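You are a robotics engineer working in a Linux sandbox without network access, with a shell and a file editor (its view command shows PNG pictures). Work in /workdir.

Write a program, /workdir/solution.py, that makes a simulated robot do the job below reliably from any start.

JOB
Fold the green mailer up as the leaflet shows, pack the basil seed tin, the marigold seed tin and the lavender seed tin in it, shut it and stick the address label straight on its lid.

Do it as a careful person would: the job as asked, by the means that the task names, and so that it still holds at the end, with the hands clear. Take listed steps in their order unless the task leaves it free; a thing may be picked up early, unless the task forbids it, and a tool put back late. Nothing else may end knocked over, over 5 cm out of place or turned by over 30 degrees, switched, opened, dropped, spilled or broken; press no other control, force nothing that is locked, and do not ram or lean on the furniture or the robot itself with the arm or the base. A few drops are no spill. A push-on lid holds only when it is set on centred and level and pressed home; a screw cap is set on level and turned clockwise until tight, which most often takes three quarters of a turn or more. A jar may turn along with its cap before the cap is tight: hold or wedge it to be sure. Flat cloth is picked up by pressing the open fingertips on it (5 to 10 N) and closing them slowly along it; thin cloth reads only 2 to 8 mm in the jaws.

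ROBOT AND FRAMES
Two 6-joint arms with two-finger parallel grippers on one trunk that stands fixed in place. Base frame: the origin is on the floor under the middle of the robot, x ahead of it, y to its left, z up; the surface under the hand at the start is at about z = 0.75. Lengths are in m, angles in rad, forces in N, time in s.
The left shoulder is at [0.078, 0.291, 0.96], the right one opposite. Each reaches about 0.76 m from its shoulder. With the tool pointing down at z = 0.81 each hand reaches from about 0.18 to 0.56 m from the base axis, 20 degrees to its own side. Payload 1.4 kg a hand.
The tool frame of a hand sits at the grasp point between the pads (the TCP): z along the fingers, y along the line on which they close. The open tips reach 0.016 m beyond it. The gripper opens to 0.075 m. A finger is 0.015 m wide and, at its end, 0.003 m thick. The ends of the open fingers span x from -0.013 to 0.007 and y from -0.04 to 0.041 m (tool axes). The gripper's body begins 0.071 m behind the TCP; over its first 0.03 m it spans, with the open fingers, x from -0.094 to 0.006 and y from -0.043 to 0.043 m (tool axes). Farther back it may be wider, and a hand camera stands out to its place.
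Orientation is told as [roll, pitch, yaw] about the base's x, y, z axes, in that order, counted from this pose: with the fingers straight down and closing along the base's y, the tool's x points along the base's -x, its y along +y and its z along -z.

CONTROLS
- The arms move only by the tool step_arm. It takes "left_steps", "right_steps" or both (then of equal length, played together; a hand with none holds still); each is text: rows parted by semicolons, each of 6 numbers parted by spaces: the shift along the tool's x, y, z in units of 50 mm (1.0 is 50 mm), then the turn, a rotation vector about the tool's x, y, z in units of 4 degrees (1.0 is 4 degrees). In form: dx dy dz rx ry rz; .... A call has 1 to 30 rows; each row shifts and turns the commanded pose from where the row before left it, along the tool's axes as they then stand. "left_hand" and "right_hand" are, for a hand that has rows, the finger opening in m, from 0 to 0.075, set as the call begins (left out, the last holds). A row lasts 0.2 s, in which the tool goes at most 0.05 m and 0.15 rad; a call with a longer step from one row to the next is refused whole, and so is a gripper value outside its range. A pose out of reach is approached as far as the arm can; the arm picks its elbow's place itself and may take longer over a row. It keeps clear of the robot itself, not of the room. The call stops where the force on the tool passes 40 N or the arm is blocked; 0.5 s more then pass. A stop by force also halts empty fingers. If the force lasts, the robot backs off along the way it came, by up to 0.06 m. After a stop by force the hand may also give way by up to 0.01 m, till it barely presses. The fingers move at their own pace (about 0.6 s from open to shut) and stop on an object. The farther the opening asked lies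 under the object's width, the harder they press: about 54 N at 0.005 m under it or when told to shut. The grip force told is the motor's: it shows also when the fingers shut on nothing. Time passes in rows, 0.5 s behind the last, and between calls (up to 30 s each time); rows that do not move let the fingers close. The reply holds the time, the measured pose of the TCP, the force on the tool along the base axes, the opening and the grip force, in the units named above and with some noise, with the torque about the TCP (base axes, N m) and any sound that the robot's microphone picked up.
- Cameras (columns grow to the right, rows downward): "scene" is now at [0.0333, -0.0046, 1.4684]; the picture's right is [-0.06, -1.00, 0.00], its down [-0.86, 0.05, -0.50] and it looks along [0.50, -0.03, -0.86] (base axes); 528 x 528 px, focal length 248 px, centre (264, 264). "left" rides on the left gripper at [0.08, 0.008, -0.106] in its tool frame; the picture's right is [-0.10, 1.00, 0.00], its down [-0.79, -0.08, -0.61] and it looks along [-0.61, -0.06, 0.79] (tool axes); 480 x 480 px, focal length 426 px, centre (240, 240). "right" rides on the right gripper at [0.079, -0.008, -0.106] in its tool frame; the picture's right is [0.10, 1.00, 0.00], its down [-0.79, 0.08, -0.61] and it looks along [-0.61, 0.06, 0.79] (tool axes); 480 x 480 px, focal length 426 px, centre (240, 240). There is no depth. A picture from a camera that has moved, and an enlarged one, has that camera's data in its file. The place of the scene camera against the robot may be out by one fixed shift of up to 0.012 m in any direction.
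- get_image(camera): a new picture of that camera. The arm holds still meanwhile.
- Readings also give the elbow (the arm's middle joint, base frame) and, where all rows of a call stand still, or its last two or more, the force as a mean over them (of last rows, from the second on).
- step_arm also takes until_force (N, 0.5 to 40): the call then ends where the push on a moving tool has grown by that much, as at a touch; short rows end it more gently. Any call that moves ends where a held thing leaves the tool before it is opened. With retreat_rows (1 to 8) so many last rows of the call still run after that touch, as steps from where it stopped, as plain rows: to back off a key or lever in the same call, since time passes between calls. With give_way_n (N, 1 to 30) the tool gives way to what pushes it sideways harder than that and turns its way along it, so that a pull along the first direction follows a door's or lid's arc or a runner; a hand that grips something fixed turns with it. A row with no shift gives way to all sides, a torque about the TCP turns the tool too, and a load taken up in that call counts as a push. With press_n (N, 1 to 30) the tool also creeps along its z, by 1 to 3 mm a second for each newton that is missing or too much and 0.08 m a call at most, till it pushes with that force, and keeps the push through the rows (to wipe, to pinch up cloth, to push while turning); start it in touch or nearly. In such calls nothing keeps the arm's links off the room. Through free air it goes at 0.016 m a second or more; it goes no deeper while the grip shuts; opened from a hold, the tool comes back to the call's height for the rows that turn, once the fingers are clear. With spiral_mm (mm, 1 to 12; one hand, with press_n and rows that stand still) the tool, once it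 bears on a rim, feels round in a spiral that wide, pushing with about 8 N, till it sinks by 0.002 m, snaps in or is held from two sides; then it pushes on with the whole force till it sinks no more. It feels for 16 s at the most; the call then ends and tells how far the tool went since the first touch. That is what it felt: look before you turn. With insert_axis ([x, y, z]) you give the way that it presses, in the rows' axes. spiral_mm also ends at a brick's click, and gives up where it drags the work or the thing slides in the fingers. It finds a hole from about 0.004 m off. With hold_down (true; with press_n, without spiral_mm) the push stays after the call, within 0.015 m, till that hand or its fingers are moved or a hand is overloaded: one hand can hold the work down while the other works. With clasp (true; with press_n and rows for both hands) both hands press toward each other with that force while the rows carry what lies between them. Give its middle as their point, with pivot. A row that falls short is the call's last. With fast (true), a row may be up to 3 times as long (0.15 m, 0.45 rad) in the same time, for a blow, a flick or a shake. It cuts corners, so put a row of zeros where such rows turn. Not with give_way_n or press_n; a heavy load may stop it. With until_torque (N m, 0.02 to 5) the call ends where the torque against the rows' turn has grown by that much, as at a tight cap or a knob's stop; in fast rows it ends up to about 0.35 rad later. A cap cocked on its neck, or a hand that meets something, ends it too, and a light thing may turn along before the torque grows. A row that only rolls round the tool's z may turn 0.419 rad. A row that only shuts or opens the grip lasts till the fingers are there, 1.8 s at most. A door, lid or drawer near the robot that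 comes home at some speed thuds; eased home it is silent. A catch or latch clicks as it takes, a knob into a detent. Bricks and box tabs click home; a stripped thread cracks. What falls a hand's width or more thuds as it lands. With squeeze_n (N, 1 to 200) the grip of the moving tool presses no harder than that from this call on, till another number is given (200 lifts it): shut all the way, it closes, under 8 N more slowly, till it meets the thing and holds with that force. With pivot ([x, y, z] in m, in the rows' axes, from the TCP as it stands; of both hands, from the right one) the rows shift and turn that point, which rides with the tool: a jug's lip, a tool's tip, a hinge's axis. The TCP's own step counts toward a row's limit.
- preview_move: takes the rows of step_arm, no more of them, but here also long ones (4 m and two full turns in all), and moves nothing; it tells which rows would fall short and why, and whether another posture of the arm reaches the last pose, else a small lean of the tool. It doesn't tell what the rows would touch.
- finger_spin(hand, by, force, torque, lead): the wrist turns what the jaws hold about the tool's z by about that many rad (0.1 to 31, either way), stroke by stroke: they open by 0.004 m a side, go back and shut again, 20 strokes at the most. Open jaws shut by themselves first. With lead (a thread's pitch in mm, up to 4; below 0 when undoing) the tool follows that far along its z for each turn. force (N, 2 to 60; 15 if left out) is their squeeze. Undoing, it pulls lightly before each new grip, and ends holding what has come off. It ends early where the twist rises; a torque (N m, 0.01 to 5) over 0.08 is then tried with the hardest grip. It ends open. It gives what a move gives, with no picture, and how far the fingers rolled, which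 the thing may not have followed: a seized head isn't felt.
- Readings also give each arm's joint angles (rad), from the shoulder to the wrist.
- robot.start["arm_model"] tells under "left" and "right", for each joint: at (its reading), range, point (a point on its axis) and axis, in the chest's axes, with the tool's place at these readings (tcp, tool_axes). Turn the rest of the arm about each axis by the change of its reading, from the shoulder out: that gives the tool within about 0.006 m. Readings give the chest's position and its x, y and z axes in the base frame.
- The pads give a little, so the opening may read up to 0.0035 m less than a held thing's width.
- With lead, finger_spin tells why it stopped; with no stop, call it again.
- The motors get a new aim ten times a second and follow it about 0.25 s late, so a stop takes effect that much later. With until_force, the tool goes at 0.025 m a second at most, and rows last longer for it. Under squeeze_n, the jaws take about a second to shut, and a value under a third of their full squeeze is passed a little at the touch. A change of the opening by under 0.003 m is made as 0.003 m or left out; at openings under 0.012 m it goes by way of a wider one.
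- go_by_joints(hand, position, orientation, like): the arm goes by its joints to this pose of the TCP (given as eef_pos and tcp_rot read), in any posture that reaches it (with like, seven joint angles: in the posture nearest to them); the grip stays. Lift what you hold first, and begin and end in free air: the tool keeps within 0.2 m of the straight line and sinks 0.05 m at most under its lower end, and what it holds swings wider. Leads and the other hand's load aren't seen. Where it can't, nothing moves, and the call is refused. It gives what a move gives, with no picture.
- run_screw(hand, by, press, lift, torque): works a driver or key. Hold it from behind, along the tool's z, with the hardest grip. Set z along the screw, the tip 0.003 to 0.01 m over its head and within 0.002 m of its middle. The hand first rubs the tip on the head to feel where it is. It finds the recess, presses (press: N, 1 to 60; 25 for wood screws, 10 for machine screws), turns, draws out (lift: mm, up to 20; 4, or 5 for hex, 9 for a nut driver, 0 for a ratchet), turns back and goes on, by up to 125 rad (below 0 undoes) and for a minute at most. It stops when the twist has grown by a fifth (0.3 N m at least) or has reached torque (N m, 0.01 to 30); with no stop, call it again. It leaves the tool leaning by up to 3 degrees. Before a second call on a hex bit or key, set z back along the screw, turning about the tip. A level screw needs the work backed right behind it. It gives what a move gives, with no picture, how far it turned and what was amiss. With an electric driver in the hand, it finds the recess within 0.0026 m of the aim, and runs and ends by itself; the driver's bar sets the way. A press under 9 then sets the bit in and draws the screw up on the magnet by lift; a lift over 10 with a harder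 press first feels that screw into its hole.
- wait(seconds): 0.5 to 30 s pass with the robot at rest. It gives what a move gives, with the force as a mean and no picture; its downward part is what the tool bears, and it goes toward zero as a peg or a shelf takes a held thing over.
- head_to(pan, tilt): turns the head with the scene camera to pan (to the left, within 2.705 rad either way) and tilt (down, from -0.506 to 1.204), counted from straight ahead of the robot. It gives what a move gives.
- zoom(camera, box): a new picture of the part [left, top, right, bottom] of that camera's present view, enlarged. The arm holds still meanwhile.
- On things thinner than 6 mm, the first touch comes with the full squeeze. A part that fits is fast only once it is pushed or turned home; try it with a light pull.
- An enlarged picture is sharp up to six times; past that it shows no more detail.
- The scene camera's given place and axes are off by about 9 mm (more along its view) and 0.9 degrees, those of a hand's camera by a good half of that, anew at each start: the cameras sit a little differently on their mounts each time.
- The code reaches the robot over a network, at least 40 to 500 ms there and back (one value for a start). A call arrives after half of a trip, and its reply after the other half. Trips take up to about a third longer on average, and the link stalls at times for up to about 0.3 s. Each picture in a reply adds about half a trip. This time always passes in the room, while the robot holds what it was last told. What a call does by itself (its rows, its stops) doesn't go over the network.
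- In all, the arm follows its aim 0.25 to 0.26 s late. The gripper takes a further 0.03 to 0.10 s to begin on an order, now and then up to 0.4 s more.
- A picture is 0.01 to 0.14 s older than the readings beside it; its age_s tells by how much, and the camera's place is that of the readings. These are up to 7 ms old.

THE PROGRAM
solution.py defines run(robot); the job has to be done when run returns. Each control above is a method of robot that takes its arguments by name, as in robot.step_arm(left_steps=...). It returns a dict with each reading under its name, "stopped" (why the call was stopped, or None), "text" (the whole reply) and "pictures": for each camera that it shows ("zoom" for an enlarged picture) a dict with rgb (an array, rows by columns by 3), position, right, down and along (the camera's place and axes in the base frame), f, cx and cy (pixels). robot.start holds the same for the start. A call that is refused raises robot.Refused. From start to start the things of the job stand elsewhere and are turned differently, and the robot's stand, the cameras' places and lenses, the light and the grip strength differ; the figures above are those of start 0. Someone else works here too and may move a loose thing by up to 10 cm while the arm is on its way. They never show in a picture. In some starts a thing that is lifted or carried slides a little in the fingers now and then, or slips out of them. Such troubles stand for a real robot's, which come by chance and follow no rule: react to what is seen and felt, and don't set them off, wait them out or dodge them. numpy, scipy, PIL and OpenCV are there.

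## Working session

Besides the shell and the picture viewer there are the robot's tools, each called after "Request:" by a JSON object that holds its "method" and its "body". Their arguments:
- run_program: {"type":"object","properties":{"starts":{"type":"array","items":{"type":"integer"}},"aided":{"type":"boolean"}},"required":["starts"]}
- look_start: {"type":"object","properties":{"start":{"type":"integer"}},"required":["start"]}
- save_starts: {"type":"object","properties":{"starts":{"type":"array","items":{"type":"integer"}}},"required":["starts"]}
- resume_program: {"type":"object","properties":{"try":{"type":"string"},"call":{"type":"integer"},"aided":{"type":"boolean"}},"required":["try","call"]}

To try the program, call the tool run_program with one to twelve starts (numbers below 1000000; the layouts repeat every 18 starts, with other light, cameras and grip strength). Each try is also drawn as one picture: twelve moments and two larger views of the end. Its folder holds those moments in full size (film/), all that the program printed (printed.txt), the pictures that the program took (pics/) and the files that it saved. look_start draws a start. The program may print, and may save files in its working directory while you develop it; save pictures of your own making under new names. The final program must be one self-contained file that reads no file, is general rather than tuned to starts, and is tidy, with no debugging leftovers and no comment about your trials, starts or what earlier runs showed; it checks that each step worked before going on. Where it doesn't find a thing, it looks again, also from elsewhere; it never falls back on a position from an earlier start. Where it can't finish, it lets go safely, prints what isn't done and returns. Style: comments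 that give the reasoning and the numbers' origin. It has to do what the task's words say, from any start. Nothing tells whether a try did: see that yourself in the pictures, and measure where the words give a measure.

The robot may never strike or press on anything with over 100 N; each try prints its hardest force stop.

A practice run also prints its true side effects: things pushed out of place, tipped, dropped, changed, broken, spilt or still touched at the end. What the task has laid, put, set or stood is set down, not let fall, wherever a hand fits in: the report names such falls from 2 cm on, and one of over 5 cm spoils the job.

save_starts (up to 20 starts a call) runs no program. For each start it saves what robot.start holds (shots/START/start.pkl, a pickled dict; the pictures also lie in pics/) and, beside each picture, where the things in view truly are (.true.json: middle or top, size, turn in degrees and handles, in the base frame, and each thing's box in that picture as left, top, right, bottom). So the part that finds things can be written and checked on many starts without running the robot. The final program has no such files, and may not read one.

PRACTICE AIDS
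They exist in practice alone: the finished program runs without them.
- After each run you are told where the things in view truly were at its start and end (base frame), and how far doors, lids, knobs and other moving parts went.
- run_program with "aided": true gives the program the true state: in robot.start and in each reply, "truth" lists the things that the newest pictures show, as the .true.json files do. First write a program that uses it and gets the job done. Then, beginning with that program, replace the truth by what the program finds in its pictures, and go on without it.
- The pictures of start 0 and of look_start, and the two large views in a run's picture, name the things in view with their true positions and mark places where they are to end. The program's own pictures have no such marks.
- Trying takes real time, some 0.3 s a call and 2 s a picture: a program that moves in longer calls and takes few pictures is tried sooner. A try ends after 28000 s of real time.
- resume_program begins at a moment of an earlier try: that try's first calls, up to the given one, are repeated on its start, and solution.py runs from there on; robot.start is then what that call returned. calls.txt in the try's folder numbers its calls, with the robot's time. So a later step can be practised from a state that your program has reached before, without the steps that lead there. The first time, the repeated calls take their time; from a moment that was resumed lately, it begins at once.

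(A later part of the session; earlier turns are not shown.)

```bash
cd /workdir && grep -n 'nearly shut\|^look\|=====\|\[m[0-9]' runs/086_start160/log.txt | sed -n '/shut the lid/,$p' | sed 's/[LR][oti]=[0-9]* //g; s/[LR][fb]e=[0-9]* //g; s/  */ /g' | cut -c1-110; sed -n '/^def nearly_shut/,/^$/p' src/c_sight.py; sed -n '/^class Tracker/,/^def nearly/p' src/c_sight.py
```

```text
426:===== shut the lid
434: [m4 #4]
436:look | front=89 back=89 lid=-34 tuck=72 Rw=92 Lw=92 | box [-1 1] -1 tilt 0
437:===== shut the lid
450: [m4 #5]
457: [m4 #6]
465:nearly shut 89.0 fault 323 tracker front=89 back=89 lid=92 tuck=113 Rw=92 Lw=91
466: [m4 #7]
468:look | front=91 back=91 lid=52 tuck=58 Rw=92 Lw=92 | box [-1 0] -1 tilt 0
470:===== stick on the label
475: [m4 #8]
479: [m4 #9]
481: [m4 #10]
482: [m4 #11]
486: [m4 #12]
487: [m5 #1]
490: [m5 #2]
491: [m5 #3]
494: [m5 #4]
495: [m5 #5]
498: [m5 #6]
500:look | front=91 back=91 lid=54 tuck=58 Rw=92 Lw=92 | box [-1 0] -1 tilt 0
502:===== shut the lid
514: [m5 #7]
520: [m5 #8]
522:look | front=91 back=91 lid=54 tuck=72 Rw=92 Lw=92 | box [-1 0] -0 tilt 0
524:===== shut the lid
536: [m5 #9]
541: [m5 #10]
549: [m5 #11]
551:look | front=91 back=91 lid=55 tuck=58 Rw=92 Lw=92 | box [0 1] -1 tilt 0
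553:===== shut the lid
565: [m5 #12]
570: [m6 #1]
578: [m6 #2]
580:look | front=90 back=91 lid=92 tuck=88 Rw=92 Lw=92 | box [1 0] -0 tilt 0
582:===== shut the lid
594: [m6 #3]
599: [m6 #4]
607:nearly shut 90 fault 5260 tracker front=89 back=90 lid=92 tuck=84 Rw=92 Lw=87
608: [m6 #5]
610:look | front=90 back=91 lid=92 tuck=88 Rw=92 Lw=92 | box [0 0] -1 tilt 0
611:===== press the label flat on the lid
621: [m6 #6]
622: [m6 #7]
625:nearly shut 90 fault 5259 tracker front=89 back=90 lid=92 tuck=84 Rw=92 Lw=87
626: [m6 #8]
628:look | front=90 back=91 lid=91 tuck=88 Rw=92 Lw=92 | box [0 0] -1 tilt 0
def nearly_shut(picture, frame, angles):
    """The state of a mailer whose lid is all but shut. The lid's outline then tells little, but its lit top ends
    at the shaded tuck: the first step in the light is sought along the way that their crease takes as the lid shuts."""
    def state(opened):
        return {**angles, "back": 90, "lid": 90 - opened, "tuck": 90 + .8 * opened, ("wing", RIGHT): 90, ("wing", LEFT): 90}

class Tracker:
    """Fits the mailer's frame and angles to a picture. A state is a pair of these. Where the picture
    is blind, green or the lack of it tells nothing."""
    LID = ["back", "lid", "tuck", ("wing", RIGHT), ("wing", LEFT), ("back ear", RIGHT), ("back ear", LEFT)]

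    def __init__(self, picture, blind):
        self.picture, self.patch, self.blind = picture, picture.mailer(), blind | (picture.level < 28)  # deep shade has no colour
        self.scale = picture.scale(picture.cast(picture.centre, TABLE_Z))
        # Tins and label make holes in the green of a finished tray.
        outline = cv2.findContours(self.patch.astype(np.uint8), cv2.RETR_EXTERNAL, cv2.CHAIN_APPROX_SIMPLE)[0]
        self.filled = cv2.fillPoly(np.zeros(self.patch.shape, np.uint8), outline, 1) > 0

    def unexplained(self, frame, angles):
        return (self.picture.silhouette(frame, angles) ^ (self.patch if "front" in open_hinges(angles) else self.filled)) & ~self.blind

    def fault(self, frame, angles):
        """The area (square mm) of the greatest part of the picture that the state gets wrong."""
        return sum(blob.sum() for blob in blobs(tidy(self.unexplained(frame, angles), 0, 2.5 * self.scale))[:1]) / self.scale ** 2

    def misfit(self, frame, angles, guess):
        """Area that the state gets wrong (square cm), less a reward for each edge that is where it says.
        Where the picture does not tell, the guess stands."""
        edges = Edges(self.picture, inverse(frame) @ self.picture.place, angles, 1.5 * self.scale)
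        return (self.unexplained(frame, angles).sum() / self.scale ** 2 / 100 - (np.minimum(edges.strength, .4) - .14).sum()
                + sum(min(abs(angles[name] - guess[name]), 30) for name in guess) / 12)

    def best(self, frame, angles, changes, guess):
        return min(({**angles, **change} for change in [{}, *changes]), key=lambda option: self.misfit(frame, option, guess))

    def placed(self, frame, angles):
        """The frame from afar. The lid may lean other than guessed, and would pull it astray."""
        ignored = self.LID if angles["front"] > 30 and not lid_down(angles) else ()
        return refine_mailer(self.picture, frame, angles, np.array([18, 10, 5]) * self.scale, ignored=ignored)[0]

    def near(self, frame, angles, guess, *reaches):
        """Turns one crease after the other to its best angle within reach, and then fits them all together."""
        for reach in reaches:
            for name, (low, high) in open_hinges(angles).items():
                values = angles[name] + np.arange(-reach, reach + 1, 4 if reach < 30 else 6)
                angles = self.best(frame, angles, [{name: a} for a in values if low <= a <= high], guess)
            hinges = open_hinges(angles)
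            frame, angles = refine_mailer(self.picture, frame, angles, np.array([4, 2.5]) * self.scale, {name: guess[name] for name in hinges})
            angles.update({name: np.clip(angles[name], *hinges[name]) for name in hinges})
        return frame, angles

    def anywhere(self, frame, guess):
        """Tries all the shapes of the lid with its wall, and of each side."""
        backs = [guess["back"]] if rolled(guess, RIGHT) else range(0, 100, 8)
        angles = self.best(frame, guess, [{"back": back, "lid": lid} for back in backs for lid in range(-64, 92, 6) if back + lid >= 0], guess)
        for side in (RIGHT, LEFT) if angles["back"] > 50 else ():
            shapes = [(90, 90, 90)] + [(outer, max(0, roll - 90) / 2, min(roll, 45 + roll / 2)) for outer in range(0, 81, 10) for roll in range(0, 181, 12)]
            angles = self.best(frame, angles, [dict(zip([(name, side) for name in ("outer", "top", "inner")], shape)) for shape in shapes], guess)
        return self.near(frame, angles, guess, 16, 180)

    def track(self, frame, guesses):
        """The state that is seen; frame is where the mailer should be, and the guesses are its likely shapes."""
        def least(options):
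            return min(options, key=lambda option: self.misfit(*option))

        options, yaws = [], place_of(frame)[2] + np.arange(-45, 46, 5)
        for guess in guesses:
            frames = frame, self.placed(frame, guess), self.placed(find_mailer(self.picture, guess, yaws), guess)
            leaning = [{"lid": guess["lid"] + a} for a in range(-24, 25, 6)]
            options.append(least((placed, self.best(placed, guess, leaning, guess), guess) for placed in frames))
        best = least((*self.near(*option, 24), option[2]) for option in options)
        best = *self.near(*best, 180), best[2]
        if self.fault(*best[:2]) > 400:
            frames = [self.placed(frame, best[2]), self.placed(find_mailer(self.picture, best[1], yaws), best[2])]
            best = least([best] + [(*self.anywhere(placed, best[2]), best[2]) for placed in frames])
        return self.near(refine_mailer(self.picture, *best[:2], [8 * self.scale])[0], *best[1:], 8)


def nearly_shut(picture, frame, angles):
```

```bash
cd /workdir; wc -l src/*.py; cat dev/mk.sh; cat src/e_job.py
```

```text
   325 src/a_geo.py
   452 src/b_motion.py
   341 src/c_sight.py
   177 src/c_things.py
   242 src/d_moves.py
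   191 src/e_eyes.py
   781 src/e_job.py
  2509 total
#!/bin/bash
cd /workdir; cat src/a_geo.py src/b_motion.py src/c_sight.py src/c_things.py src/d_moves.py src/e_eyes.py src/e_job.py dev/aid.py "$@" > solution.py; python3 -m py_compile solution.py


# ---------------------------------------------------------------- the job

MAX_TRIES = 6  # for each step
CARD = .6, 4  # card reads about 1.5 in the jaws, and empty jaws read 0


class Moved(Exception):
    """The mailer has been put elsewhere for a step, which has to begin with a new look."""


class Worker(Watcher):
    """Moves in the box frame."""

    def go(self, side, goal, width=None):
        self.travel(side, self.frame @ goal, self.blocks(), width)

    def to(self, side, *goals, **options):
        self.move({side: [self.frame @ goal for goal in goals]}, **options)

    def force_to(self, side, goals, limit, **options):
        self.follow({side: [self.frame @ goal for goal in goals]}, limit, **options)

    def at(self, side):
        return inverse(self.frame) @ self.hands[side].wanted

    def reach(self, side, goal):
        """Along the fingers to a pose close to something: the last of the way slowly."""
        self.to(side, goal @ back_off(12))
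        self.settle(side, rounds=2)
        self.to(side, goal, step=4, keep=True)

    def lift_off(self, side, height=70):
        self.press(side, 0 * Z, rows=3)
        self.to(side, shift(0, 0, height) @ self.at(side))

    def let_go_floor(self, side):
        self.press(side, 0 * Z, rows=3)
        self.to(side, shift(0, 0, 15) @ self.at(side) @ back_off(65))

    def set_down(self, side, goal, width, force, above=65, back=0):
        """Puts the fingertips on the card and presses."""
        self.go(side, shift(0, 0, above) @ goal @ back_off(back), width)
        if not self.hands[-side].push.any():
            self.glance()
        self.to(side, shift(0, 0, 7) @ goal)
        self.settle(side)
        self.to(side, goal, step=4, keep=True)
        self.press(side, -force * Z)

    def hold(self, role, above=65):
        self.set_down(role.side, role.tip, 0, role.force, above)

    def floor_holds(self, side, force):
        return holds(side, [(side * 25, 0, 2), (side * 50, 0, 2)], force, self.angles)

    def pinch(self, side, what):
        self.grip(side, 0)
        log(self, 'pinched', side)  #D
        if not CARD[0] < self.hands[side].width < CARD[1]:
            raise Trouble(f"the jaws did not get hold of the {what}")

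    def place_for(self, *parts):
        """The best team for each part of a step. If the arms lack room, the mailer is moved instead."""
        placer, now = Placer(self.arms, self.things.values(), self.edge, self.angles), place_of(self.frame)
        rating, chosen = placer.cast(parts, now)
        if rating > (.6 if self.moves < 2 else .25 if self.moves < 4 else 0):
            say('place', now.round(), '%.2f' % rating)  #D
            return chosen
        goal, best = placer.best(parts, now)
        say('place', now.round(), '%.2f' % rating, goal.round(), '%.2f' % best)  #D
        if rating > .6 * best:
            return chosen
        if not best or self.moves > 7:
            raise Trouble("there is no place on the table at which the arms reach")
        by_wall = self.angles["front"] > 60 and not lid_down(self.angles)
        try:
            way, team = placer.way(now, goal, (wall_grips if by_wall else drag_grips)(self.angles))
        except Trouble:
            if chosen:
                return chosen
            raise
        (self.carry if by_wall else self.drag)(box_frame(*way.T), *team)
        raise Moved

    def best_way(self, side, ways, width, thing):
        """ways holds lists of poses (base frame) for taking something off a thing; the key of the one with the most room."""
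        placer = Placer(self.arms, [self.things[name] for name in self.things if name != thing], self.edge, self.angles)
        roles = [Role(side, [(inverse(self.frame) @ tip, width) for tip in poses], how=key) for key, poses in ways.items()]
        rating, chosen = placer.cast([alone(*roles)], place_of(self.frame))
        say('way %.2f' % rating, chosen and chosen[0][0].how)  #D
        if not chosen:
            raise Trouble(f"the {NAME[side]} hand does not reach the {thing}")
        return chosen[0][0].how

    def drag(self, frames, *team):
        """Pressed fingertips take the card along. They creep on it by about 1 mm a second, so the way is
        made briskly, and the soft arms are helped by a level push as great as the table's friction."""
        for role in team:
            self.hold(role, above=40)
        goals = self.joint_goals({role.side: [frame @ role.tip for frame in frames[:0:-3][::-1]] for role in team}, 9)
        for first in [*range(0, len(goals[RIGHT]), 4), -1]:
            runs, pushes = {side: run[first:][:4] for side, run in goals.items()}, {}
            for role in team:
                hand = self.hands[role.side]
                ahead = (hand.arm.tip(runs[role.side][-1]) - hand.tip)[:3, 3] * (1, 1, 0)
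                # A hand that has fallen behind is pushed harder, and relieved of the load that its lag adds.
                extra = np.clip([*hand.lag[:2] / 8, (hand.force[2] - role.force) / 2], -3, 3)
                pushes[role.side] = role.force * (.55 * ahead / max(np.linalg.norm(ahead), 6) - Z) + extra
            self.play(runs, pushes=pushes)
            say('    ', first, *[(self.hands[s].lag[:2].round(), self.hands[s].force[2].round()) for s in goals])  #D
        self.frame = frames[-1]
        log(self, 'slid', RIGHT, LEFT)  #D
        self.play({side: run[-1:] * 3 for side, run in goals.items()}, pushes={side: 0 * Z for side in goals})
        self.move({side: shift(0, 0, 40) @ self.hands[side].wanted for side in goals})
        self.park(RIGHT, LEFT)

    def carry(self, frames, role):
        """Held by its front wall and lifted a little, the mailer slides on its far end and nothing digs in."""
        side, ((tip, width), (before, _)) = role.side, role.poses
        self.go(side, before, width)
        self.glance()
        self.to(side, tip)
        self.settle(side)
        self.pinch(side, "front wall")
        self.follow({side: [frame @ shift(0, 0, 4) @ tip for frame in frames[1:]]}, 6, step=12, rows=5, free=Z)
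        self.frame = frames[-1]
        self.to(side, tip, keep=True)
        self.settle(side, within=2)
        log(self, 'slid', side)  #D
        self.grip(side, width)
        self.to(side, before)
        self.park(side)

    def pry(self, side, edge, times=1):
        """Each time leaves more of a bend. The finger with the greater load stays put, and that has to be
        the heel. If the jaws fall shut, how far the heel slid tells how to lean the hand next time."""
        hand, first = self.hands[side], edge.first_tilt
        for _ in range(8):
            self.set_down(side, edge.pry(first), edge.span + 6, PRY_FORCE, above=25)
            before = hand.tip[:3, 3]
            self.grip(side, 0, squeeze=12)
            slid = (hand.tip[:3, 3] - before) @ self.frame[:3, :3] @ edge.outward + (edge.span + 6 - hand.width) / 2
            log(self, 'squeezed %.1f slid %.1f' % (first, slid), side)  #D
            self.to(side, *[edge.pry(first + tilt) for tilt in (1, 2, 3, 4, 5, 6, 8)], keep=True)
            if hand.width > 28:
                self.to(side, edge.pry(first + 30), step=7, keep=True)
                self.call("wait", seconds=1.5)
            if hand.width > 28:
                times -= 1
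            elif CARD[0] < hand.width < CARD[1]:
                times = 0  # the flap has shot up between the jaws
            else:
                first += .8 if slid > 10 else -.8
            log(self, 'pried', side)  #D
            self.press(side, 0 * Z, rows=3)
            self.to(side, shift(0, 0, 25) @ self.at(side), widths={side: edge.span + 12}, step=4)
            log(self, 'pry rest', side)  #D
            if not times:
                return
        raise Trouble("the edge of a flap could not be pried up")

    def get_under(self, side, edge):
        """Feels for the table beside the pried edge, then slides a fingertip just above it under the edge."""
        self.go(side, edge.lift(-9, 35), edge.opening)
        self.to(side, edge.lift(-9, 6))
        self.settle(side)
        self.to(side, edge.lift(-9, -2), step=4, keep=True)
        z = float(np.clip(-self.hands[side].lag[2], -1, 6))
        log(self, 'touch z=%.1f' % z, side)  #D
        self.to(side, edge.lift(-9, z), keep=True)
        self.force_to(side, [edge.lift(4, z)], 4, step=4, free=Z)
        self.settle(side, free=Z)
        log(self, 'under', side)  #D


class Job(Worker):
    def __init__(self, robot):
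        super().__init__(robot)
        self.tries, self.moves, self.wing_bends = Counter(), 0, {}
        self.in_jaws, self.laid, self.rubbed = None, False, False  # of the label; in_jaws is the grip on it

    def fold_front(self):
        workers = [edge.role(side, (edge.lift(-9, 0), 40), (front_arc(edge, 90), 40), (front_arc(edge, 150), 40))
                   for edge in FRONT_EDGES for side in (LEFT, RIGHT) if side * edge.point[0] > 0]
        holders = [role for side in (RIGHT, LEFT) for role in holds(side, [(side * 60, 20, 2)], 16, {"front": 150})]
        (worker, holder), = self.place_for(teams(workers, holders))
        side, edge, angle = worker.side, worker.how, self.angles["front"]
        say('   ', NAME[side], edge.point, edge.upright.round(2), edge.slope, 'holder', holder.tip[:3, 2].round(2), holder.tip[:3, 0].round(2))  #D
        self.hold(holder)
        if angle < 14:
            self.pry(side, edge, 2 if angle < 9 else 1)
        if angle < 30:
            self.get_under(side, edge)
        else:
            self.go(side, front_arc(edge, angle - 20) @ back_off(50), edge.opening)
            self.reach(side, front_arc(edge, angle - 20))
        self.force_to(side, [front_arc(edge, a) for a in np.arange(149, max(10, angle - 20), -5)[::-1]], 12)
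        self.settle(side, 12)
        snap(self, 'set', side, -side)  #D
        self.call("wait", seconds=10)
        self.to(side, *[front_arc(edge, a) for a in range(130, 69, -10)])
        self.to(side, shift(0, -10, 50) @ self.at(side))
        self.angles["front"] = 86
        self.lift_off(-side)
        self.park(side, -side)

    def take_flat_lid(self):
        """One finger lifts tuck, lid and back wall from below, until the jaws can slide on over the tuck."""
        def rim(angles):
            return apply(panel_poses(angles)["tuck"], edge.point)

        def lifted(more, deep, width=40):
            # The lid's crease yields 0.72 as much as the wall's.
            _, y, z = rim({"back": back + more, "lid": lid + .72 * more, "tuck": max(self.angles["tuck"], 14)})
            tip = edge.lift(edge.point[1] - y, z)
            return tip @ shift(0, np.sign(tip[1, 1]) * (40 - width) / 2, deep)

        edge, back, lid = TUCK_EDGE, self.angles["back"], self.angles["lid"]
        height, most = rim(self.angles)[2], (45 - back - lid) / 1.72
        if most < 2:
            grasp = lid_grasp(back, lid)
            wide = shift(*(rim(self.angles) - rim({**self.angles, "tuck": 0})) / 2) @ grasp
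            self.go(RIGHT, wide @ back_off(80), 56)
            self.to(RIGHT, wide, grasp)
            return self.pinch(RIGHT, "lid")
        if height < 9:
            self.pry(RIGHT, edge)
        first = 2 if height < 35 else -3
        if height < 35:
            self.get_under(RIGHT, edge)
        else:
            self.go(RIGHT, lifted(first, -40), edge.opening)
        self.force_to(RIGHT, [lifted(more, 12) for more in np.linspace(first, most, 5)], 4, step=12, rows=3)
        snap(self, 'lifted', RIGHT, LEFT, at=(0, 120, 60))  #D
        self.to(RIGHT, lifted(most, 58), step=8)
        self.settle(RIGHT)
        self.to(RIGHT, lifted(most, 58, 10), widths={RIGHT: 12}, step=6)
        self.pinch(RIGHT, "lid")

    def fold_back(self):
        worker = TUCK_EDGE.role(RIGHT, (TUCK_EDGE.lift(-9, 0), 40), (lid_grasp(30, 22), 40), (lid_grasp(150, -80), 2))
        (_, holder), = self.place_for(teams([worker], holds(LEFT, [(x, -17, 2) for x in (0, -40, 40)], 16, {"front": 88, "back": 150, "lid": -80})))
        self.hold(holder)
        self.take_flat_lid()
        # Pulled straight, back wall and lid tell how far from the floor's crease the jaws hold.
        x = self.at(RIGHT)[0, 3]
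        self.force_to(RIGHT, [lid_grasp(60, 0, x)], 6, step=10)
        self.press(RIGHT, self.frame[:3, :3] @ (0, 3, 5))
        held = inverse(self.frame) @ self.hands[RIGHT].tip
        y = FLOOR_Y + np.hypot(held[1, 3] - FLOOR_Y, held[2, 3] - MID)
        say('felt', x, y)  #D
        self.press(RIGHT, 0 * Z, rows=2)

        def holding(*keys):
            return [lid_grasp(back, lid, x, y) for back, lid in along(keys, 6)]

        keys = [(60, 0), (110, -48), (150, -80)]
        self.force_to(RIGHT, holding(*keys), 12, step=10)
        self.settle(RIGHT, 12)
        log(self, 'set', RIGHT, LEFT)  #D
        self.call("wait", seconds=10)
        self.to(RIGHT, *holding(keys[-1], (88, -38)))
        log(self, 'back', RIGHT)  #D
        self.grip(RIGHT, 40)
        self.to(RIGHT, self.at(RIGHT) @ back_off(75))
        self.angles.update(back=84, lid=-41, tuck=8)
        self.lift_off(LEFT)
        self.park(RIGHT, LEFT)

    def fold_ear(self, side, wall):
        def sweep(first, last):
            return [ear_push(side, wall, a, self.angles[wall]) for a in np.linspace(first, last, 2 + int(abs(last - first) / 10))]

        now = self.angles[wall + " ear", side]
        poses = sweep(min(now, 60) - 21, 155)
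        # The leaning fingers have to pass behind an ear that is bent back.
        poses[0] = shift(0, np.sign(PANELS[wall][1][1]) * max(0, -10 - now) / 2, 0) @ poses[0]
        worker = Role(side, [(tip, 0) for tip in (poses[0] @ back_off(65), *poses[::6], poses[-1])])
        (_, holder), = self.place_for(teams([worker], self.floor_holds(-side, 12)))
        self.hold(holder)
        self.go(side, poses[0] @ back_off(65), 0)
        self.reach(side, poses[0])
        # The joints turn back here, which upsets the height; that is set right before the tips touch.
        self.to(side, poses[1], step=4, keep=True)
        self.settle(side)
        log(self, 'behind', side)  #D
        self.force_to(side, poses[2:], 6, rows=3)
        self.settle(side, 6)
        log(self, 'ear', side)  #D
        self.call("wait", seconds=10)
        self.to(side, *[shift(0, 0, 13 - tip[2, 3]) @ tip for tip in sweep(145, 65)])
        self.to(side, self.at(side) @ back_off(55))
        self.angles[wall + " ear", side] = 88
        self.lift_off(-side)
        self.park(side, -side)

    def stand_wall(self, side, wall, seconds=.5):
        now = self.angles[wall]
        self.go(side, ear_grasp(side, wall, now) @ back_off(45), 36)
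< truncated lines 313-499 >
..., 85), (160, 123)]
        self.place_for(self.lid_team(side, 20, *[tuck_grasp(side, 20, *key) for key in keys[2:]]))
        self.take_lid(side, 20)
        self.force_to(side, [tuck_grasp(side, 20, *key) for key in along(keys, 3)], 6, step=10, rows=3)
        self.settle(side, 6)
        snap(self, 'tuck', side, -side, at=(0, 40, 100))  #D
        self.call("wait", seconds=10)
        self.to(side, *[tuck_grasp(side, 20, *key) for key in along([keys[-1], (131, 72)], 4)])
        self.grip(side, 35)
        self.to(side, self.at(side) @ back_off(50))
        self.angles.update(lid=-41, tuck=72)
        self.lift_off(-side, 40)
        self.park(side, -side)

    def find_tin(self, name):
        """A tin that is not on the tray may have been moved, or have slipped out on its way."""
        def find(picture, point):
            foot = find_tins(picture, self.tray[:3, 3], 90, TRAY_FLOOR).get(name)
            on_tray = foot is not None and np.abs(apply(inverse(self.tray), foot)[:2]).max() < TRAY_SIDE / 2
            return foot if on_tray else find_tins(picture, point, 170, 0).get(name)

        return self.seek(name + " tin", find, 190, np.linspace(self.tray[:3, 3], self.frame[:3, 3], 3))

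    def holds_tin(self):
        return 2 * TIN_RADIUS - 6 < self.hands[LEFT].width < 2 * TIN_RADIUS + 2

    def put_tin(self, place):
        self.move({LEFT: shift(0, 0, 22) @ place})
        self.settle(LEFT)
        self.move({LEFT: shift(0, 0, -2) @ place}, step=5, keep=True)
        self.grip(LEFT, 50)
        self.move({LEFT: shift(0, 0, 70) @ place}, keep=True)

    def pack_tin(self, name):
        hand, place = self.hands[LEFT], TIN_PLACES[name]
        self.place_for(alone(Role(LEFT, [(shift(0, 0, z) @ tip, 50) for tip in TIN_PLACES.values() for z in (0, 75)])))
        foot = self.find_tin(name)
        grasps = {a: tin_grasp(foot, apply(turn(Z, a), unit([*(hand.arm.foot - foot[:2]), 0]))) for a in (0, 30, -30, 60, -60, 90, -90)}
        grasp = grasps[self.best_way(LEFT, {a: [tip, shift(0, 0, 55) @ tip] for a, tip in grasps.items()}, 64, "tray")]
        self.travel(LEFT, shift(0, 0, 50) @ grasp, self.blocks(), 64)
        tinlog(self, 'over', name)  #D
        self.confirm(name + " tin", foot, find_tins(self.hand_picture(LEFT)[0], foot, 15, foot[2] - TABLE_Z, .18).values())
        self.move({LEFT: shift(0, 0, 20) @ grasp})
        self.settle(LEFT)
        self.move({LEFT: grasp}, step=6, keep=True)
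        self.grip(LEFT, 0, squeeze=25)
        tinlog(self, 'tin', name)  #D
        try:
            self.move({LEFT: shift(0, 0, 55) @ grasp})
            if self.holds_tin():
                self.go(LEFT, shift(0, 0, 75) @ place)
                self.glance()
        except Trouble:
            if self.holds_tin():
                self.travel(LEFT, shift(0, 0, 55) @ grasp, self.blocks())
                self.put_tin(grasp)
            raise
        if not self.holds_tin():
            raise Trouble("the tin is not in the jaws")
        tinlog(self, 'above', name)  #D
        self.put_tin(self.frame @ place)
        self.packed.add(name)
        tinlog(self, 'left', name)  #D
        self.park(LEFT)

    def shut_parts(self, side):
        first = shift(0, 20, 0) @ lid_push(side, self.opened, 72, 0)
        held = [first @ back_off(62), first, lid_push(side, 90, 72, 0), lid_push(side, 50, 72, -8), lid_push(side, *wedge(50, 125))]
        holding = ridge_hold(-side, -33)
        return ([(Role(side, [(tip, 60) for tip in held]), Role(-side, [(holding, 0), (shift(0, 0, 8) @ holding @ back_off(70), 0)], 14))],
                alone(Role(side, [(lid_push(side, *key), key[1]) for key in ((0, 60, 0), wedge(19, 125))], 12)))

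    def lead_lid(self, side, tip, width, **options):
        hand = self.hands[side]
        self.force_to(side, [tip], 4, step=5, rows=6, widths={side: width}, **options)
        log(self, 'w%.0f' % width, side)  #D
        if np.linalg.norm(hand.lag) > 14 or hand.lag[2] < -8 or hand.width > width + 7:
            raise Trouble("the lid did not follow")

    def shut(self, side):
        """The jaws take the corner between lid and tuck, squeeze the tuck inward and lead it down behind the front wall."""
        def through(*keys, **options):
            for key in keys:
                self.lead_lid(side, lid_push(side, *key), key[1], **options)

        # The open mailer is the easier to move, so the place has to suit the label as well.
        self.place_for(*self.shut_parts(side), *self.label_parts())
        low = min(50, self.opened - 4)  # after a try that has missed, the lid rests lower
        self.set_down(-side, ridge_hold(-side, -33), 0, 14, above=8, back=60)
        poses = [lid_push(side, opened, 72, np.interp(opened, [34, 54, 75], [12, -8, 0])) for opened in np.linspace(self.opened, low + 4, 10)]
        self.go(side, shift(0, 20, 0) @ poses[0] @ back_off(62), 72)
        self.to(side, shift(0, 20, 0) @ poses[0], *poses)
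        self.grip(side, 72, squeeze=10)
        through((low + 3, 62, 40 - low), (low + 2, 52, 40 - low), wedge(low, 80))
        # Without a push toward the lid's crease, the corner slides out of the closing jaws. The tuck clears the front wall from 105 on.
        inward = self.frame[:3, :3] @ (0, cos(low), -sin(low))
        self.press(side, 2.5 * inward, rows=3)
        through(*[wedge(low, tuck) for tuck in (92, 104, 115, 125)], free=self.frame[:3, 0])
        # The other hand is in a wing's way. Any strain left in the arm would shift the mailer when that hand lets go.
        self.play({side: [self.hands[side].q] * 4}, pushes={side: inward})
        snap(self, 'wedge', side, -side, at=(0, 0, 70), half=130)  #D
        held = inverse(lid_poses(low)["lid"]) @ self.at(side)
        self.press(-side, 0 * Z, rows=3)
        self.to(-side, shift(0, 0, 8) @ self.at(-side), shift(0, 0, 8) @ self.at(-side) @ back_off(70))
        log(self, 'left', side)  #D
        for opened in np.arange(19, low, 8)[::-1]:
            self.lead_lid(side, lid_poses(opened)["lid"] @ held, wedge(low, 125)[1], free=self.frame[:3, 1])
        snap(self, 'in', side, at=(0, 0, 70), half=130)  #D
        through(wedge(19, 106), (18, 42, 18), (15, 52, 6), (8, 60, 0), (0, 60, 0), pushes={side: 0 * Z})
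        self.press(side, -12 * Z)
        log(self, 'pressed', side)  #D
        self.grip(side, 60)
        self.stroke_off(side)
        self.park(side, -side)

    def stroke_off(self, side):
        """The tuck holds by friction alone. A finger that drags backward as it leaves lets the lid spring up, so it goes forward."""
        self.to(side, shift(0, -6, 1) @ self.at(side), step=1.3, pushes={side: 0 * Z})
        self.to(side, shift(0, -8, 50) @ self.at(side), step=8)
        self.angles.update(lid=90, tuck=90)

    def dab_part(self):
        return alone(Role(LEFT, [(lid_touch(LEFT, 0, y), 0) for y in (40, -40)], 9))

    def press_lid(self, ys=(-40,)):
        """Presses on points of the label's middle line. Rubbing would drag the mailer along."""
        self.place_for(self.dab_part())
        self.go(LEFT, shift(0, 0, 60) @ lid_touch(LEFT, 0, ys[0]), 0)
        self.glance()
        for y in ys:
            self.to(LEFT, shift(0, 0, 15) @ lid_touch(LEFT, 0, y), lid_touch(LEFT, 0, y), step=8)
            self.press(LEFT, -9 * Z)
            log(self, 'dab', LEFT)  #D
            if y != ys[-1]:
                self.lift_off(LEFT, 15)
        self.stroke_off(LEFT)
        self.park(LEFT)

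    def label_grip(self):
        return self.best_way(RIGHT, {grip: label_peel(self.label, grip) for grip in LABEL_GRIPS}, 30, "feeder")

    def label_parts(self):
        grip = self.in_jaws or self.label_grip()
        first, last = label_lay(45, grip), label_lay(3, grip)
        layer = Role(RIGHT, [(first, 2), (last, 2), (last @ back_off(50), 12)])
        return [(layer, Role(LEFT, [(lid_touch(LEFT, 0, 12), 0)], 10))], self.dab_part()

    def peel_label(self):
        def find(picture, point):
            return find_label(picture, point, 100, point[2])

        self.note(None, self.seek("label", find, 120, [self.label[:3, 3]]))
        grip, middle = self.label_grip(), self.label[:3, 3]
        before, grasp, *lifting = label_peel(self.label, grip)
        self.travel(RIGHT, before, self.blocks(), 30)
        lablog(self, 'before')  #D
        seen = find_label(self.hand_picture(RIGHT)[0], middle, 65, middle[2])
        self.confirm("label", middle, [seen[:3, 3]] if seen is not None and gap(seen, self.label)[1] < 6 else [])
        self.move({RIGHT: grasp @ back_off(12)})
        self.settle(RIGHT)
        self.move({RIGHT: grasp}, step=6, keep=True)
        self.grip(RIGHT, 0)
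        log(self, 'label pinched', RIGHT)  #D
        self.in_jaws = grip
        self.move({RIGHT: lifting}, step=8)
        lablog(self, 'lifted %s' % (grip,))  #D
        # The label is too thin to show in the jaws' reading.
        self.go(RIGHT, shift(0, 0, 50) @ label_lay(47, grip))
        if find(self.zoom(middle, 120), middle) is not None:
            self.in_jaws = None
            raise Trouble("the label has stayed on its feeder")
        self.peeled = True

    def stick_label(self):
        """The label's far end is put on the lid first, and the rest is lowered onto it."""
        def laid(slope):
            return label_lay(slope, grip)

        if self.in_jaws:
            self.go(RIGHT, shift(0, 0, 50) @ label_lay(47, self.in_jaws))
        else:
            self.place_for(*self.label_parts())
            self.peel_label()
        grip = self.in_jaws
        lablog(self, 'above')  #D
        self.glance()
        self.to(RIGHT, shift(0, 0, 15) @ laid(47))
        self.settle(RIGHT)
        lablog(self, 'close')  #D
        self.in_jaws, self.laid = None, True
        for slope in (47, 35, 22, 14, 9):
            self.to(RIGHT, laid(slope), step=5, keep=True)
            self.settle(RIGHT, 2, rounds=1)
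        lablog(self, 'laid')  #D
        # The glue clings to the lower finger, so the other hand holds the label down while it is drawn out.
        self.go(LEFT, shift(0, 0, 40) @ lid_touch(LEFT, 0, 12), 0)
        self.reach(LEFT, lid_touch(LEFT, 0, 12))
        self.press(LEFT, -10 * Z)
        self.grip(RIGHT, 14)
        self.to(RIGHT, *[shift(0, -way, .3 * way) @ laid(9) for way in (8, 20, 40)], step=6)
        self.to(RIGHT, self.at(RIGHT) @ back_off(40))
        lablog(self, 'drawn')  #D
        self.lift_off(LEFT, 40)
        self.park(RIGHT, LEFT)

    def rub_label(self):
        self.press_lid(range(40, -41, -16))
        self.rubbed = True
        lablog(self, 'done')  #D

    def duties(self):
        """The steps in the leaflet's order: what is to be done, whether it is, and the method with its arguments.
        Angles are seen to within a few degrees, so the finest limits ease with each try."""
        angles, tries = self.angles, self.tries
        for wall, step, newest in (("front", self.fold_front, angles["back"] < 20), ("back", self.fold_back, angles["front ear", RIGHT] < 20)):
            sides = [side for side in (RIGHT, LEFT) if angles[wall + " ear", side] > 60]
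            if sides:
                yield f"stand up the {wall} wall", angles[wall] > 64, self.raise_wall, sides[-1], wall
            else:
                yield f"fold up the {wall} wall", angles[wall] > (72 if newest else 55), step
        for side in (RIGHT, LEFT):
            for wall in ("front", "back"):
                what = f"fold in the {NAME[side]} {wall} ear"
                hidden = angles["outer", side] > 40
                yield what, hidden or angles[wall + " ear", side] > 77 - 2 * tries[what], self.fold_ear, side, wall
        for side in (RIGHT, LEFT):
            roll = angles["top", side] + angles["inner", side]
            yield f"crease the {NAME[side]} inner wall", roll > 65, self.crease_roll, side
            yield f"roll over the {NAME[side]} side wall", roll > 172, self.fold_side, side
        for side in (LEFT, RIGHT):
            what = f"fold in the {NAME[side]} wing"
            yield what, tuck_folded(angles) or abs(angles["wing", side] - 92.5) < 3.5 + 1.5 * tries[what], self.fold_wing, side
        yield "fold in the tuck", tuck_folded(angles), self.fold_tuck, RIGHT
        for name in TIN_PLACES:
            yield f"pack the {name} tin", name in self.packed, self.pack_tin, name
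        yield "shut the lid", self.opened < 25 and angles["tuck"] > 90 - 10 * tries["shut the lid"], self.shut, LEFT
        yield "press the lid home", self.opened < 4 + 2 * tries["press the lid home"], self.press_lid
        yield "stick on the label", self.laid, self.stick_label
        yield "press the label flat on the lid", self.rubbed and self.on_lid is not None, self.rub_label

    def withdraw(self):
        """Lets go of all but the label, and backs out the way the fingers went in. A hand that holds the mailer down goes last."""
        for side, hand in sorted(self.hands.items(), key=lambda item: np.linalg.norm(item[1].push)):
            if np.abs(hand.q - PARKED).max() < .1:
                continue
            widths = {} if side == RIGHT and self.in_jaws else {side: min(hand.width + 12, 75)}
            with suppress(Trouble):
                self.play({side: [hand.q] * 4}, widths, {side: 0 * Z}, squeeze_n=200)
            for up, back in ((10, 55), (45, 0)):
                with suppress(Trouble):
                    self.move({side: shift(0, 0, up) @ hand.tip @ back_off(back)})
        self.park(RIGHT, LEFT)

    def work(self):
        """Does the first step that is not done, looks at what came of it, and so on."""
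        while True:
            self.look()
            what, _, step, *arguments = next((duty for duty in self.duties() if not duty[1]), (None, None, None))
            if not what:
                return
            if self.tries[what] == MAX_TRIES:
                raise Trouble(f"could not {what}")
            begin(self, what)  #D
            try:
                step(*arguments)
            except Moved:
                self.moves += 1
                continue
            except Trouble as trouble:
                print(f"While trying to {what}: {trouble}")
                log(self, 'TROUBLE %s' % trouble, RIGHT, LEFT)  #D
                self.withdraw()
            self.tries[what] += 1
            self.moves = 0

    def give_up(self):
        self.withdraw()
        if self.in_jaws:
            before, grasp, *lifting = label_peel(self.label, self.in_jaws)
            self.travel(RIGHT, lifting[-1], self.blocks())
            self.move({RIGHT: lifting[::-1] + [grasp]}, step=8)
            self.in_jaws = None
            self.withdraw()


def run(robot):
    job = Job(robot)
    try:
        job.survey()
        job.work()
    except Trouble as trouble:
        print(f"Stopped: {trouble}. Not done:", "; ".join(duty[0] for duty in job.duties() if not duty[1]))
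        with suppress(Trouble):
            job.give_up()
```

```bash
cd /workdir; sed -n 310,502p src/e_job.py
```

```text
        self.angles[wall] = 88
        log(self, 'left', side)  #D

    def raise_wall(self, side, wall):
        """Once an ear is folded in, its wall can't be bent past upright; one that has sunk is stood up by that ear."""
        worker = Role(side, [(ear_grasp(side, wall, a) @ back_off(way), 36) for a in (self.angles[wall], 94) for way in (0, 45)])
        (_, holder), = self.place_for(teams([worker], self.floor_holds(-side, 12)))
        self.hold(holder)
        self.stand_wall(side, wall, 10)
        self.lift_off(-side)

    def place_for_side(self, side):
        """The roles of the other hand: on the floor while the wall is rolled, and farther off while it is pressed home."""
        roller = side_edge(side).role(side, (rim_push(side, 9, 6, 9), 0), (face_push(side, 160), 0), (inner_grasp(side, 60, 45), 0),
                                      (straddle(side, 10, 44, 36, 74), 74), (straddle(side, 90, 18, 0, 7), 7))
        presser = Role(side, [(ridge_press(side, swing, 30), 58) for swing in (82, 0)], 24)
        far = [Role(-side, [(ridge_hold(-side), 0)], 10)] if self.angles["outer", -side] > 80 else holds(-side, [(-side * 125, 0, 2)], 10, self.angles)
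        return [team[1] for team in self.place_for(teams([roller], self.floor_holds(-side, 18)), teams([presser], far))]

    def crease_roll(self, side):
        self.hold(self.place_for_side(side)[0])
        if self.angles["top", side] + self.angles["inner", side] < 15:
            self.pry(side, side_edge(side))
        beside = rim_push(side, 9, 6, 9)
        self.go(side, shift(0, 0, 35) @ beside, 0)
        self.to(side, shift(0, 0, 6) @ beside)
        self.settle(side)
        self.to(side, shift(0, 0, -5) @ beside, step=4, keep=True)
        z = float(np.clip(-3 - self.hands[side].lag[2], -3, 3))
        log(self, 'touch z=%.1f' % z, side)  #D
        self.to(side, shift(0, 0, z) @ beside, keep=True)
        self.force_to(side, [shift(0, 0, z) @ rim_push(side, 9, 6)], 4, step=4, free=Z)
        self.press(side, -4 * side * self.frame[:3, 0])
        self.force_to(side, [rim_push(side, roll, 6) for roll in range(15, 51, 7)], 8)
        log(self, 'r50', side)  #D
        # From 60 degrees on the rim can slide up the finger, which is then safe from slipping over it.
        self.force_to(side, [rim_push(side, *key) for key in along([(50, 6), (62, 9), (80, 20)], 2)], 8, step=5)
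        log(self, 'r78', side)  #D
        self.force_to(side, [face_push(side, roll) for roll in (105, 116, 127, 138, 149, 160)], 8, rows=3, pushes={side: 0 * Z})
        log(self, 'r160', side)  #D
        self.call("wait", seconds=10)
        self.to(side, *[face_push(side, roll) for roll in range(145, 69, -15)])
        self.to(side, self.at(side) @ back_off(45))
        self.angles["inner", side] = 87
        log(self, 'released', side)  #D
        self.lift_off(-side)
        self.park(side, -side)

    def lift_outer_wall(self, side):
        self.go(side, inner_grasp(side, 0, 86) @ back_off(45), 36)
        self.reach(side, inner_grasp(side, 0, 86))
        self.pinch(side, "inner wall")
        self.force_to(side, [inner_grasp(side, *key) for key in along([(0, 86), (60, 45)], 7)], 6, rows=3)
        log(self, 'lifted', side)  #D
        self.call("wait", seconds=6)
        self.to(side, *[inner_grasp(side, *key) for key in along([(60, 45), (28, 78)], 4)])
        self.grip(side, 30)
        self.to(side, self.at(side) @ back_off(40))
        self.angles.update({("outer", side): 32, ("inner", side): 78})
        log(self, 'let go', side)  #D

    def close_side(self, side):
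        first = shift(side * 8, 0, 0) @ straddle(side, 18, 40, 36, 74)
        self.go(side, first @ back_off(60), 74)
        self.reach(side, first)
        self.force_to(side, [straddle(side, outer, 37, 36, 74) for outer in range(20, 91, 10)], 6, rows=3)
        log(self, 'upright', side)  #D
        for key in along([(37, 36, 74), (37, 36, 56), (35, 25, 42), (26, 16, 36), (24, 7, 24), (24, 0, 7)], 2):
            self.force_to(side, [straddle(side, 90, *key)], 8, step=4, rows=3, widths={side: key[2]})
        self.grip(side, 0)
        log(self, 'squeezed', side, -side)  #D
        self.angles.update({(name, side): 90 for name in ("outer", "top", "inner", "front ear", "back ear")}, front=89, back=89, lid=-44)

    def press_home(self, side, holder):
        self.press(side, -4 * Z)
        self.let_go_floor(-side)
        self.hold(holder, above=40)
        log(self, 'far hold', -side)  #D
        # The inner finger stays low for as long as it can: higher up, the wall's spring would lift it.
        outward = 3 * side * self.frame[:3, 0]
        for width in (14, 28, 43, 58):
            self.force_to(side, [ridge_press(side, 0, 27, width)], 4, step=4, rows=4, widths={side: width}, pushes={side: outward * 2 / 3})
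        log(self, 'opened', side)  #D
        self.force_to(side, [ridge_press(side, *key) for key in ((20, 28), (40, 30), (60, 33), (82, 35))], 4, rows=3)
        self.press(side, outward)
        snap(self, 'swung', side, at=(side * 90, 0, 30), half=120)  #D
        self.click_home(side)

    def click_home(self, side):
        outward = 3 * side * self.frame[:3, 0]
        self.clicks = 0
        self.to(side, ridge_press(side, 82, 26), step=3, keep=True)
        with suppress(Trouble):  # the jolt of a click may stop the call; the next look tells whether the wall holds
            for force in (12, 20, 26, 32):
                self.press(side, outward - force * Z)
                log(self, 'f%d' % force, side)  #D
                # A hand that stays high stands on a wall that has sprung open, and would slip off it under more force.
                if self.clicks > 1 or self.hands[side].lag[2] < -1:
                    break
        self.lift_off(side, 50)
        self.lift_off(-side, 50)
        self.park(side, -side)

    def fold_side(self, side):
        near, far = self.place_for_side(side)
        self.hold(near)
        for wall in ("front", "back"):
            if self.angles[wall] < 84:
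                self.stand_wall(side, wall)
        if self.angles["outer", side] < 22:
            self.lift_outer_wall(side)
        self.close_side(side)
        self.press_home(side, far)

    @property
    def opened(self):
        return 180 - self.angles["back"] - self.angles["lid"]

    def lid_team(self, side, out, *more):
        first = over_tuck(side, out, self.opened, 0)
        taker = Role(side, [(tip, 60) for tip in (first @ back_off(55), first, tuck_grasp(side, out))] + [(tip, 2) for tip in more])
        return [(taker, Role(-side, [(ridge_hold(-side, -22), 0)], 14))]

    def take_lid(self, side, out):
        """One hand holds the tray down, the other pulls the lid upright and pinches its tuck."""
        poses = [over_tuck(side, out, opened, self.angles["tuck"]) for opened in np.linspace(self.opened, 90, 5)]
        self.set_down(-side, ridge_hold(-side, -22), 0, 14, above=40)
        self.go(side, poses[0] @ back_off(55), 60)
        self.to(side, *poses, tuck_grasp(side, out))
        self.settle(side)
        self.pinch(side, "lid")
        self.settle(side, within=2)
        snap(self, 'lid', side, -side, at=(0, 40, 100))  #D
        self.angles["lid"], self.angles["tuck"] = 90 - self.angles["back"], 0

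    def fold_wing(self, side):
        def sweep(first, last):
            return np.linspace(first, last, 2 + int(abs(last - first) / 10))

        def on_wing(angles):
            # The held lid bows by up to 10 mm at its top, and 0.65 as much where the wing is pushed.
            bow = (inverse(self.frame) @ self.hands[-side].tip - tuck_grasp(-side, 42))[1, 3]
            return [shift(0, .65 * bow, 0) @ push(side, angle) for angle in angles]

        # A crease keeps about 0.64 of any further bend. To pass between side wall and tuck, a wing has to rest at 86 to 97.
        now = self.angles["wing", side]
        if now > 92:
            push, first, bend, last = wing_pull, now + 25, 92 - .7 * (now - 92), now + 20
        else:
            push, first, bend, last = wing_push, min(now, 85) - 28, 157, 60
            if side in self.wing_bends and now > 60:
                bend = min(172, self.wing_bends[side] + (92 - now) / .64)
        poses = [push(side, angle) for angle in sweep(first, bend)]
        pusher = Role(side, [(tip, 0) for tip in (poses[0] @ back_off(45), *poses[::6], poses[-1])])
        self.place_for(self.lid_team(-side, 42), [(pusher, Role(-side, [(tuck_grasp(-side, 42), 2)]))])
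        self.take_lid(-side, 42)
        # The push holds the mailer on the table. Through a lid that leaned forward, it would tip the mailer.
        self.to(-side, tuck_grasp(-side, 42, 93), pushes={-side: -4 * Z})
        self.lift_off(side, 25)
        self.go(side, on_wing([first])[0] @ back_off(45))
        self.reach(side, *on_wing([first]))
        log(self, 'behind', side, -side)  #D
        for angles in (*np.array_split(sweep(first, bend)[1:], 3), [bend]):
            self.force_to(side, on_wing(angles), 6, rows=3)
        self.settle(side, 6)
        snap(self, 'wing %.0f' % bend, side, -side, at=(0, 40, 100))  #D
        self.call("wait", seconds=10)
        self.wing_bends[side] = bend
        self.to(side, *on_wing(sweep(bend, last)[1:]))
        self.to(side, self.at(side) @ back_off(45))
        self.angles.update({("wing", side): 88}, lid=-12, tuck=6)
        self.press(-side, 0 * Z, rows=3)
        self.grip(-side, 55)
        self.to(-side, self.at(-side) @ back_off(55))
        self.park(side, -side)

    def fold_tuck(self, side):
        """Bent no more than this, the tuck rests near 72 and so will press on the front wall and keep the lid shut."""
        keys = [(90, 0), (105, 40), (135, 85), (160, 123)]
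        self.place_for(self.lid_team(side, 20, *[tuck_grasp(side, 20, *key) for key in keys[2:]]))
        self.take_lid(side, 20)
        self.force_to(side, [tuck_grasp(side, 20, *key) for key in along(keys, 3)], 6, step=10, rows=3)
        self.settle(side, 6)
        snap(self, 'tuck', side, -side, at=(0, 40, 100))  #D
        self.call("wait", seconds=10)
        self.to(side, *[tuck_grasp(side, 20, *key) for key in along([keys[-1], (131, 72)], 4)])
        self.grip(side, 35)
        self.to(side, self.at(side) @ back_off(50))
        self.angles.update(lid=-41, tuck=72)
        self.lift_off(-side, 40)
        self.park(side, -side)

    def find_tin(self, name):
```

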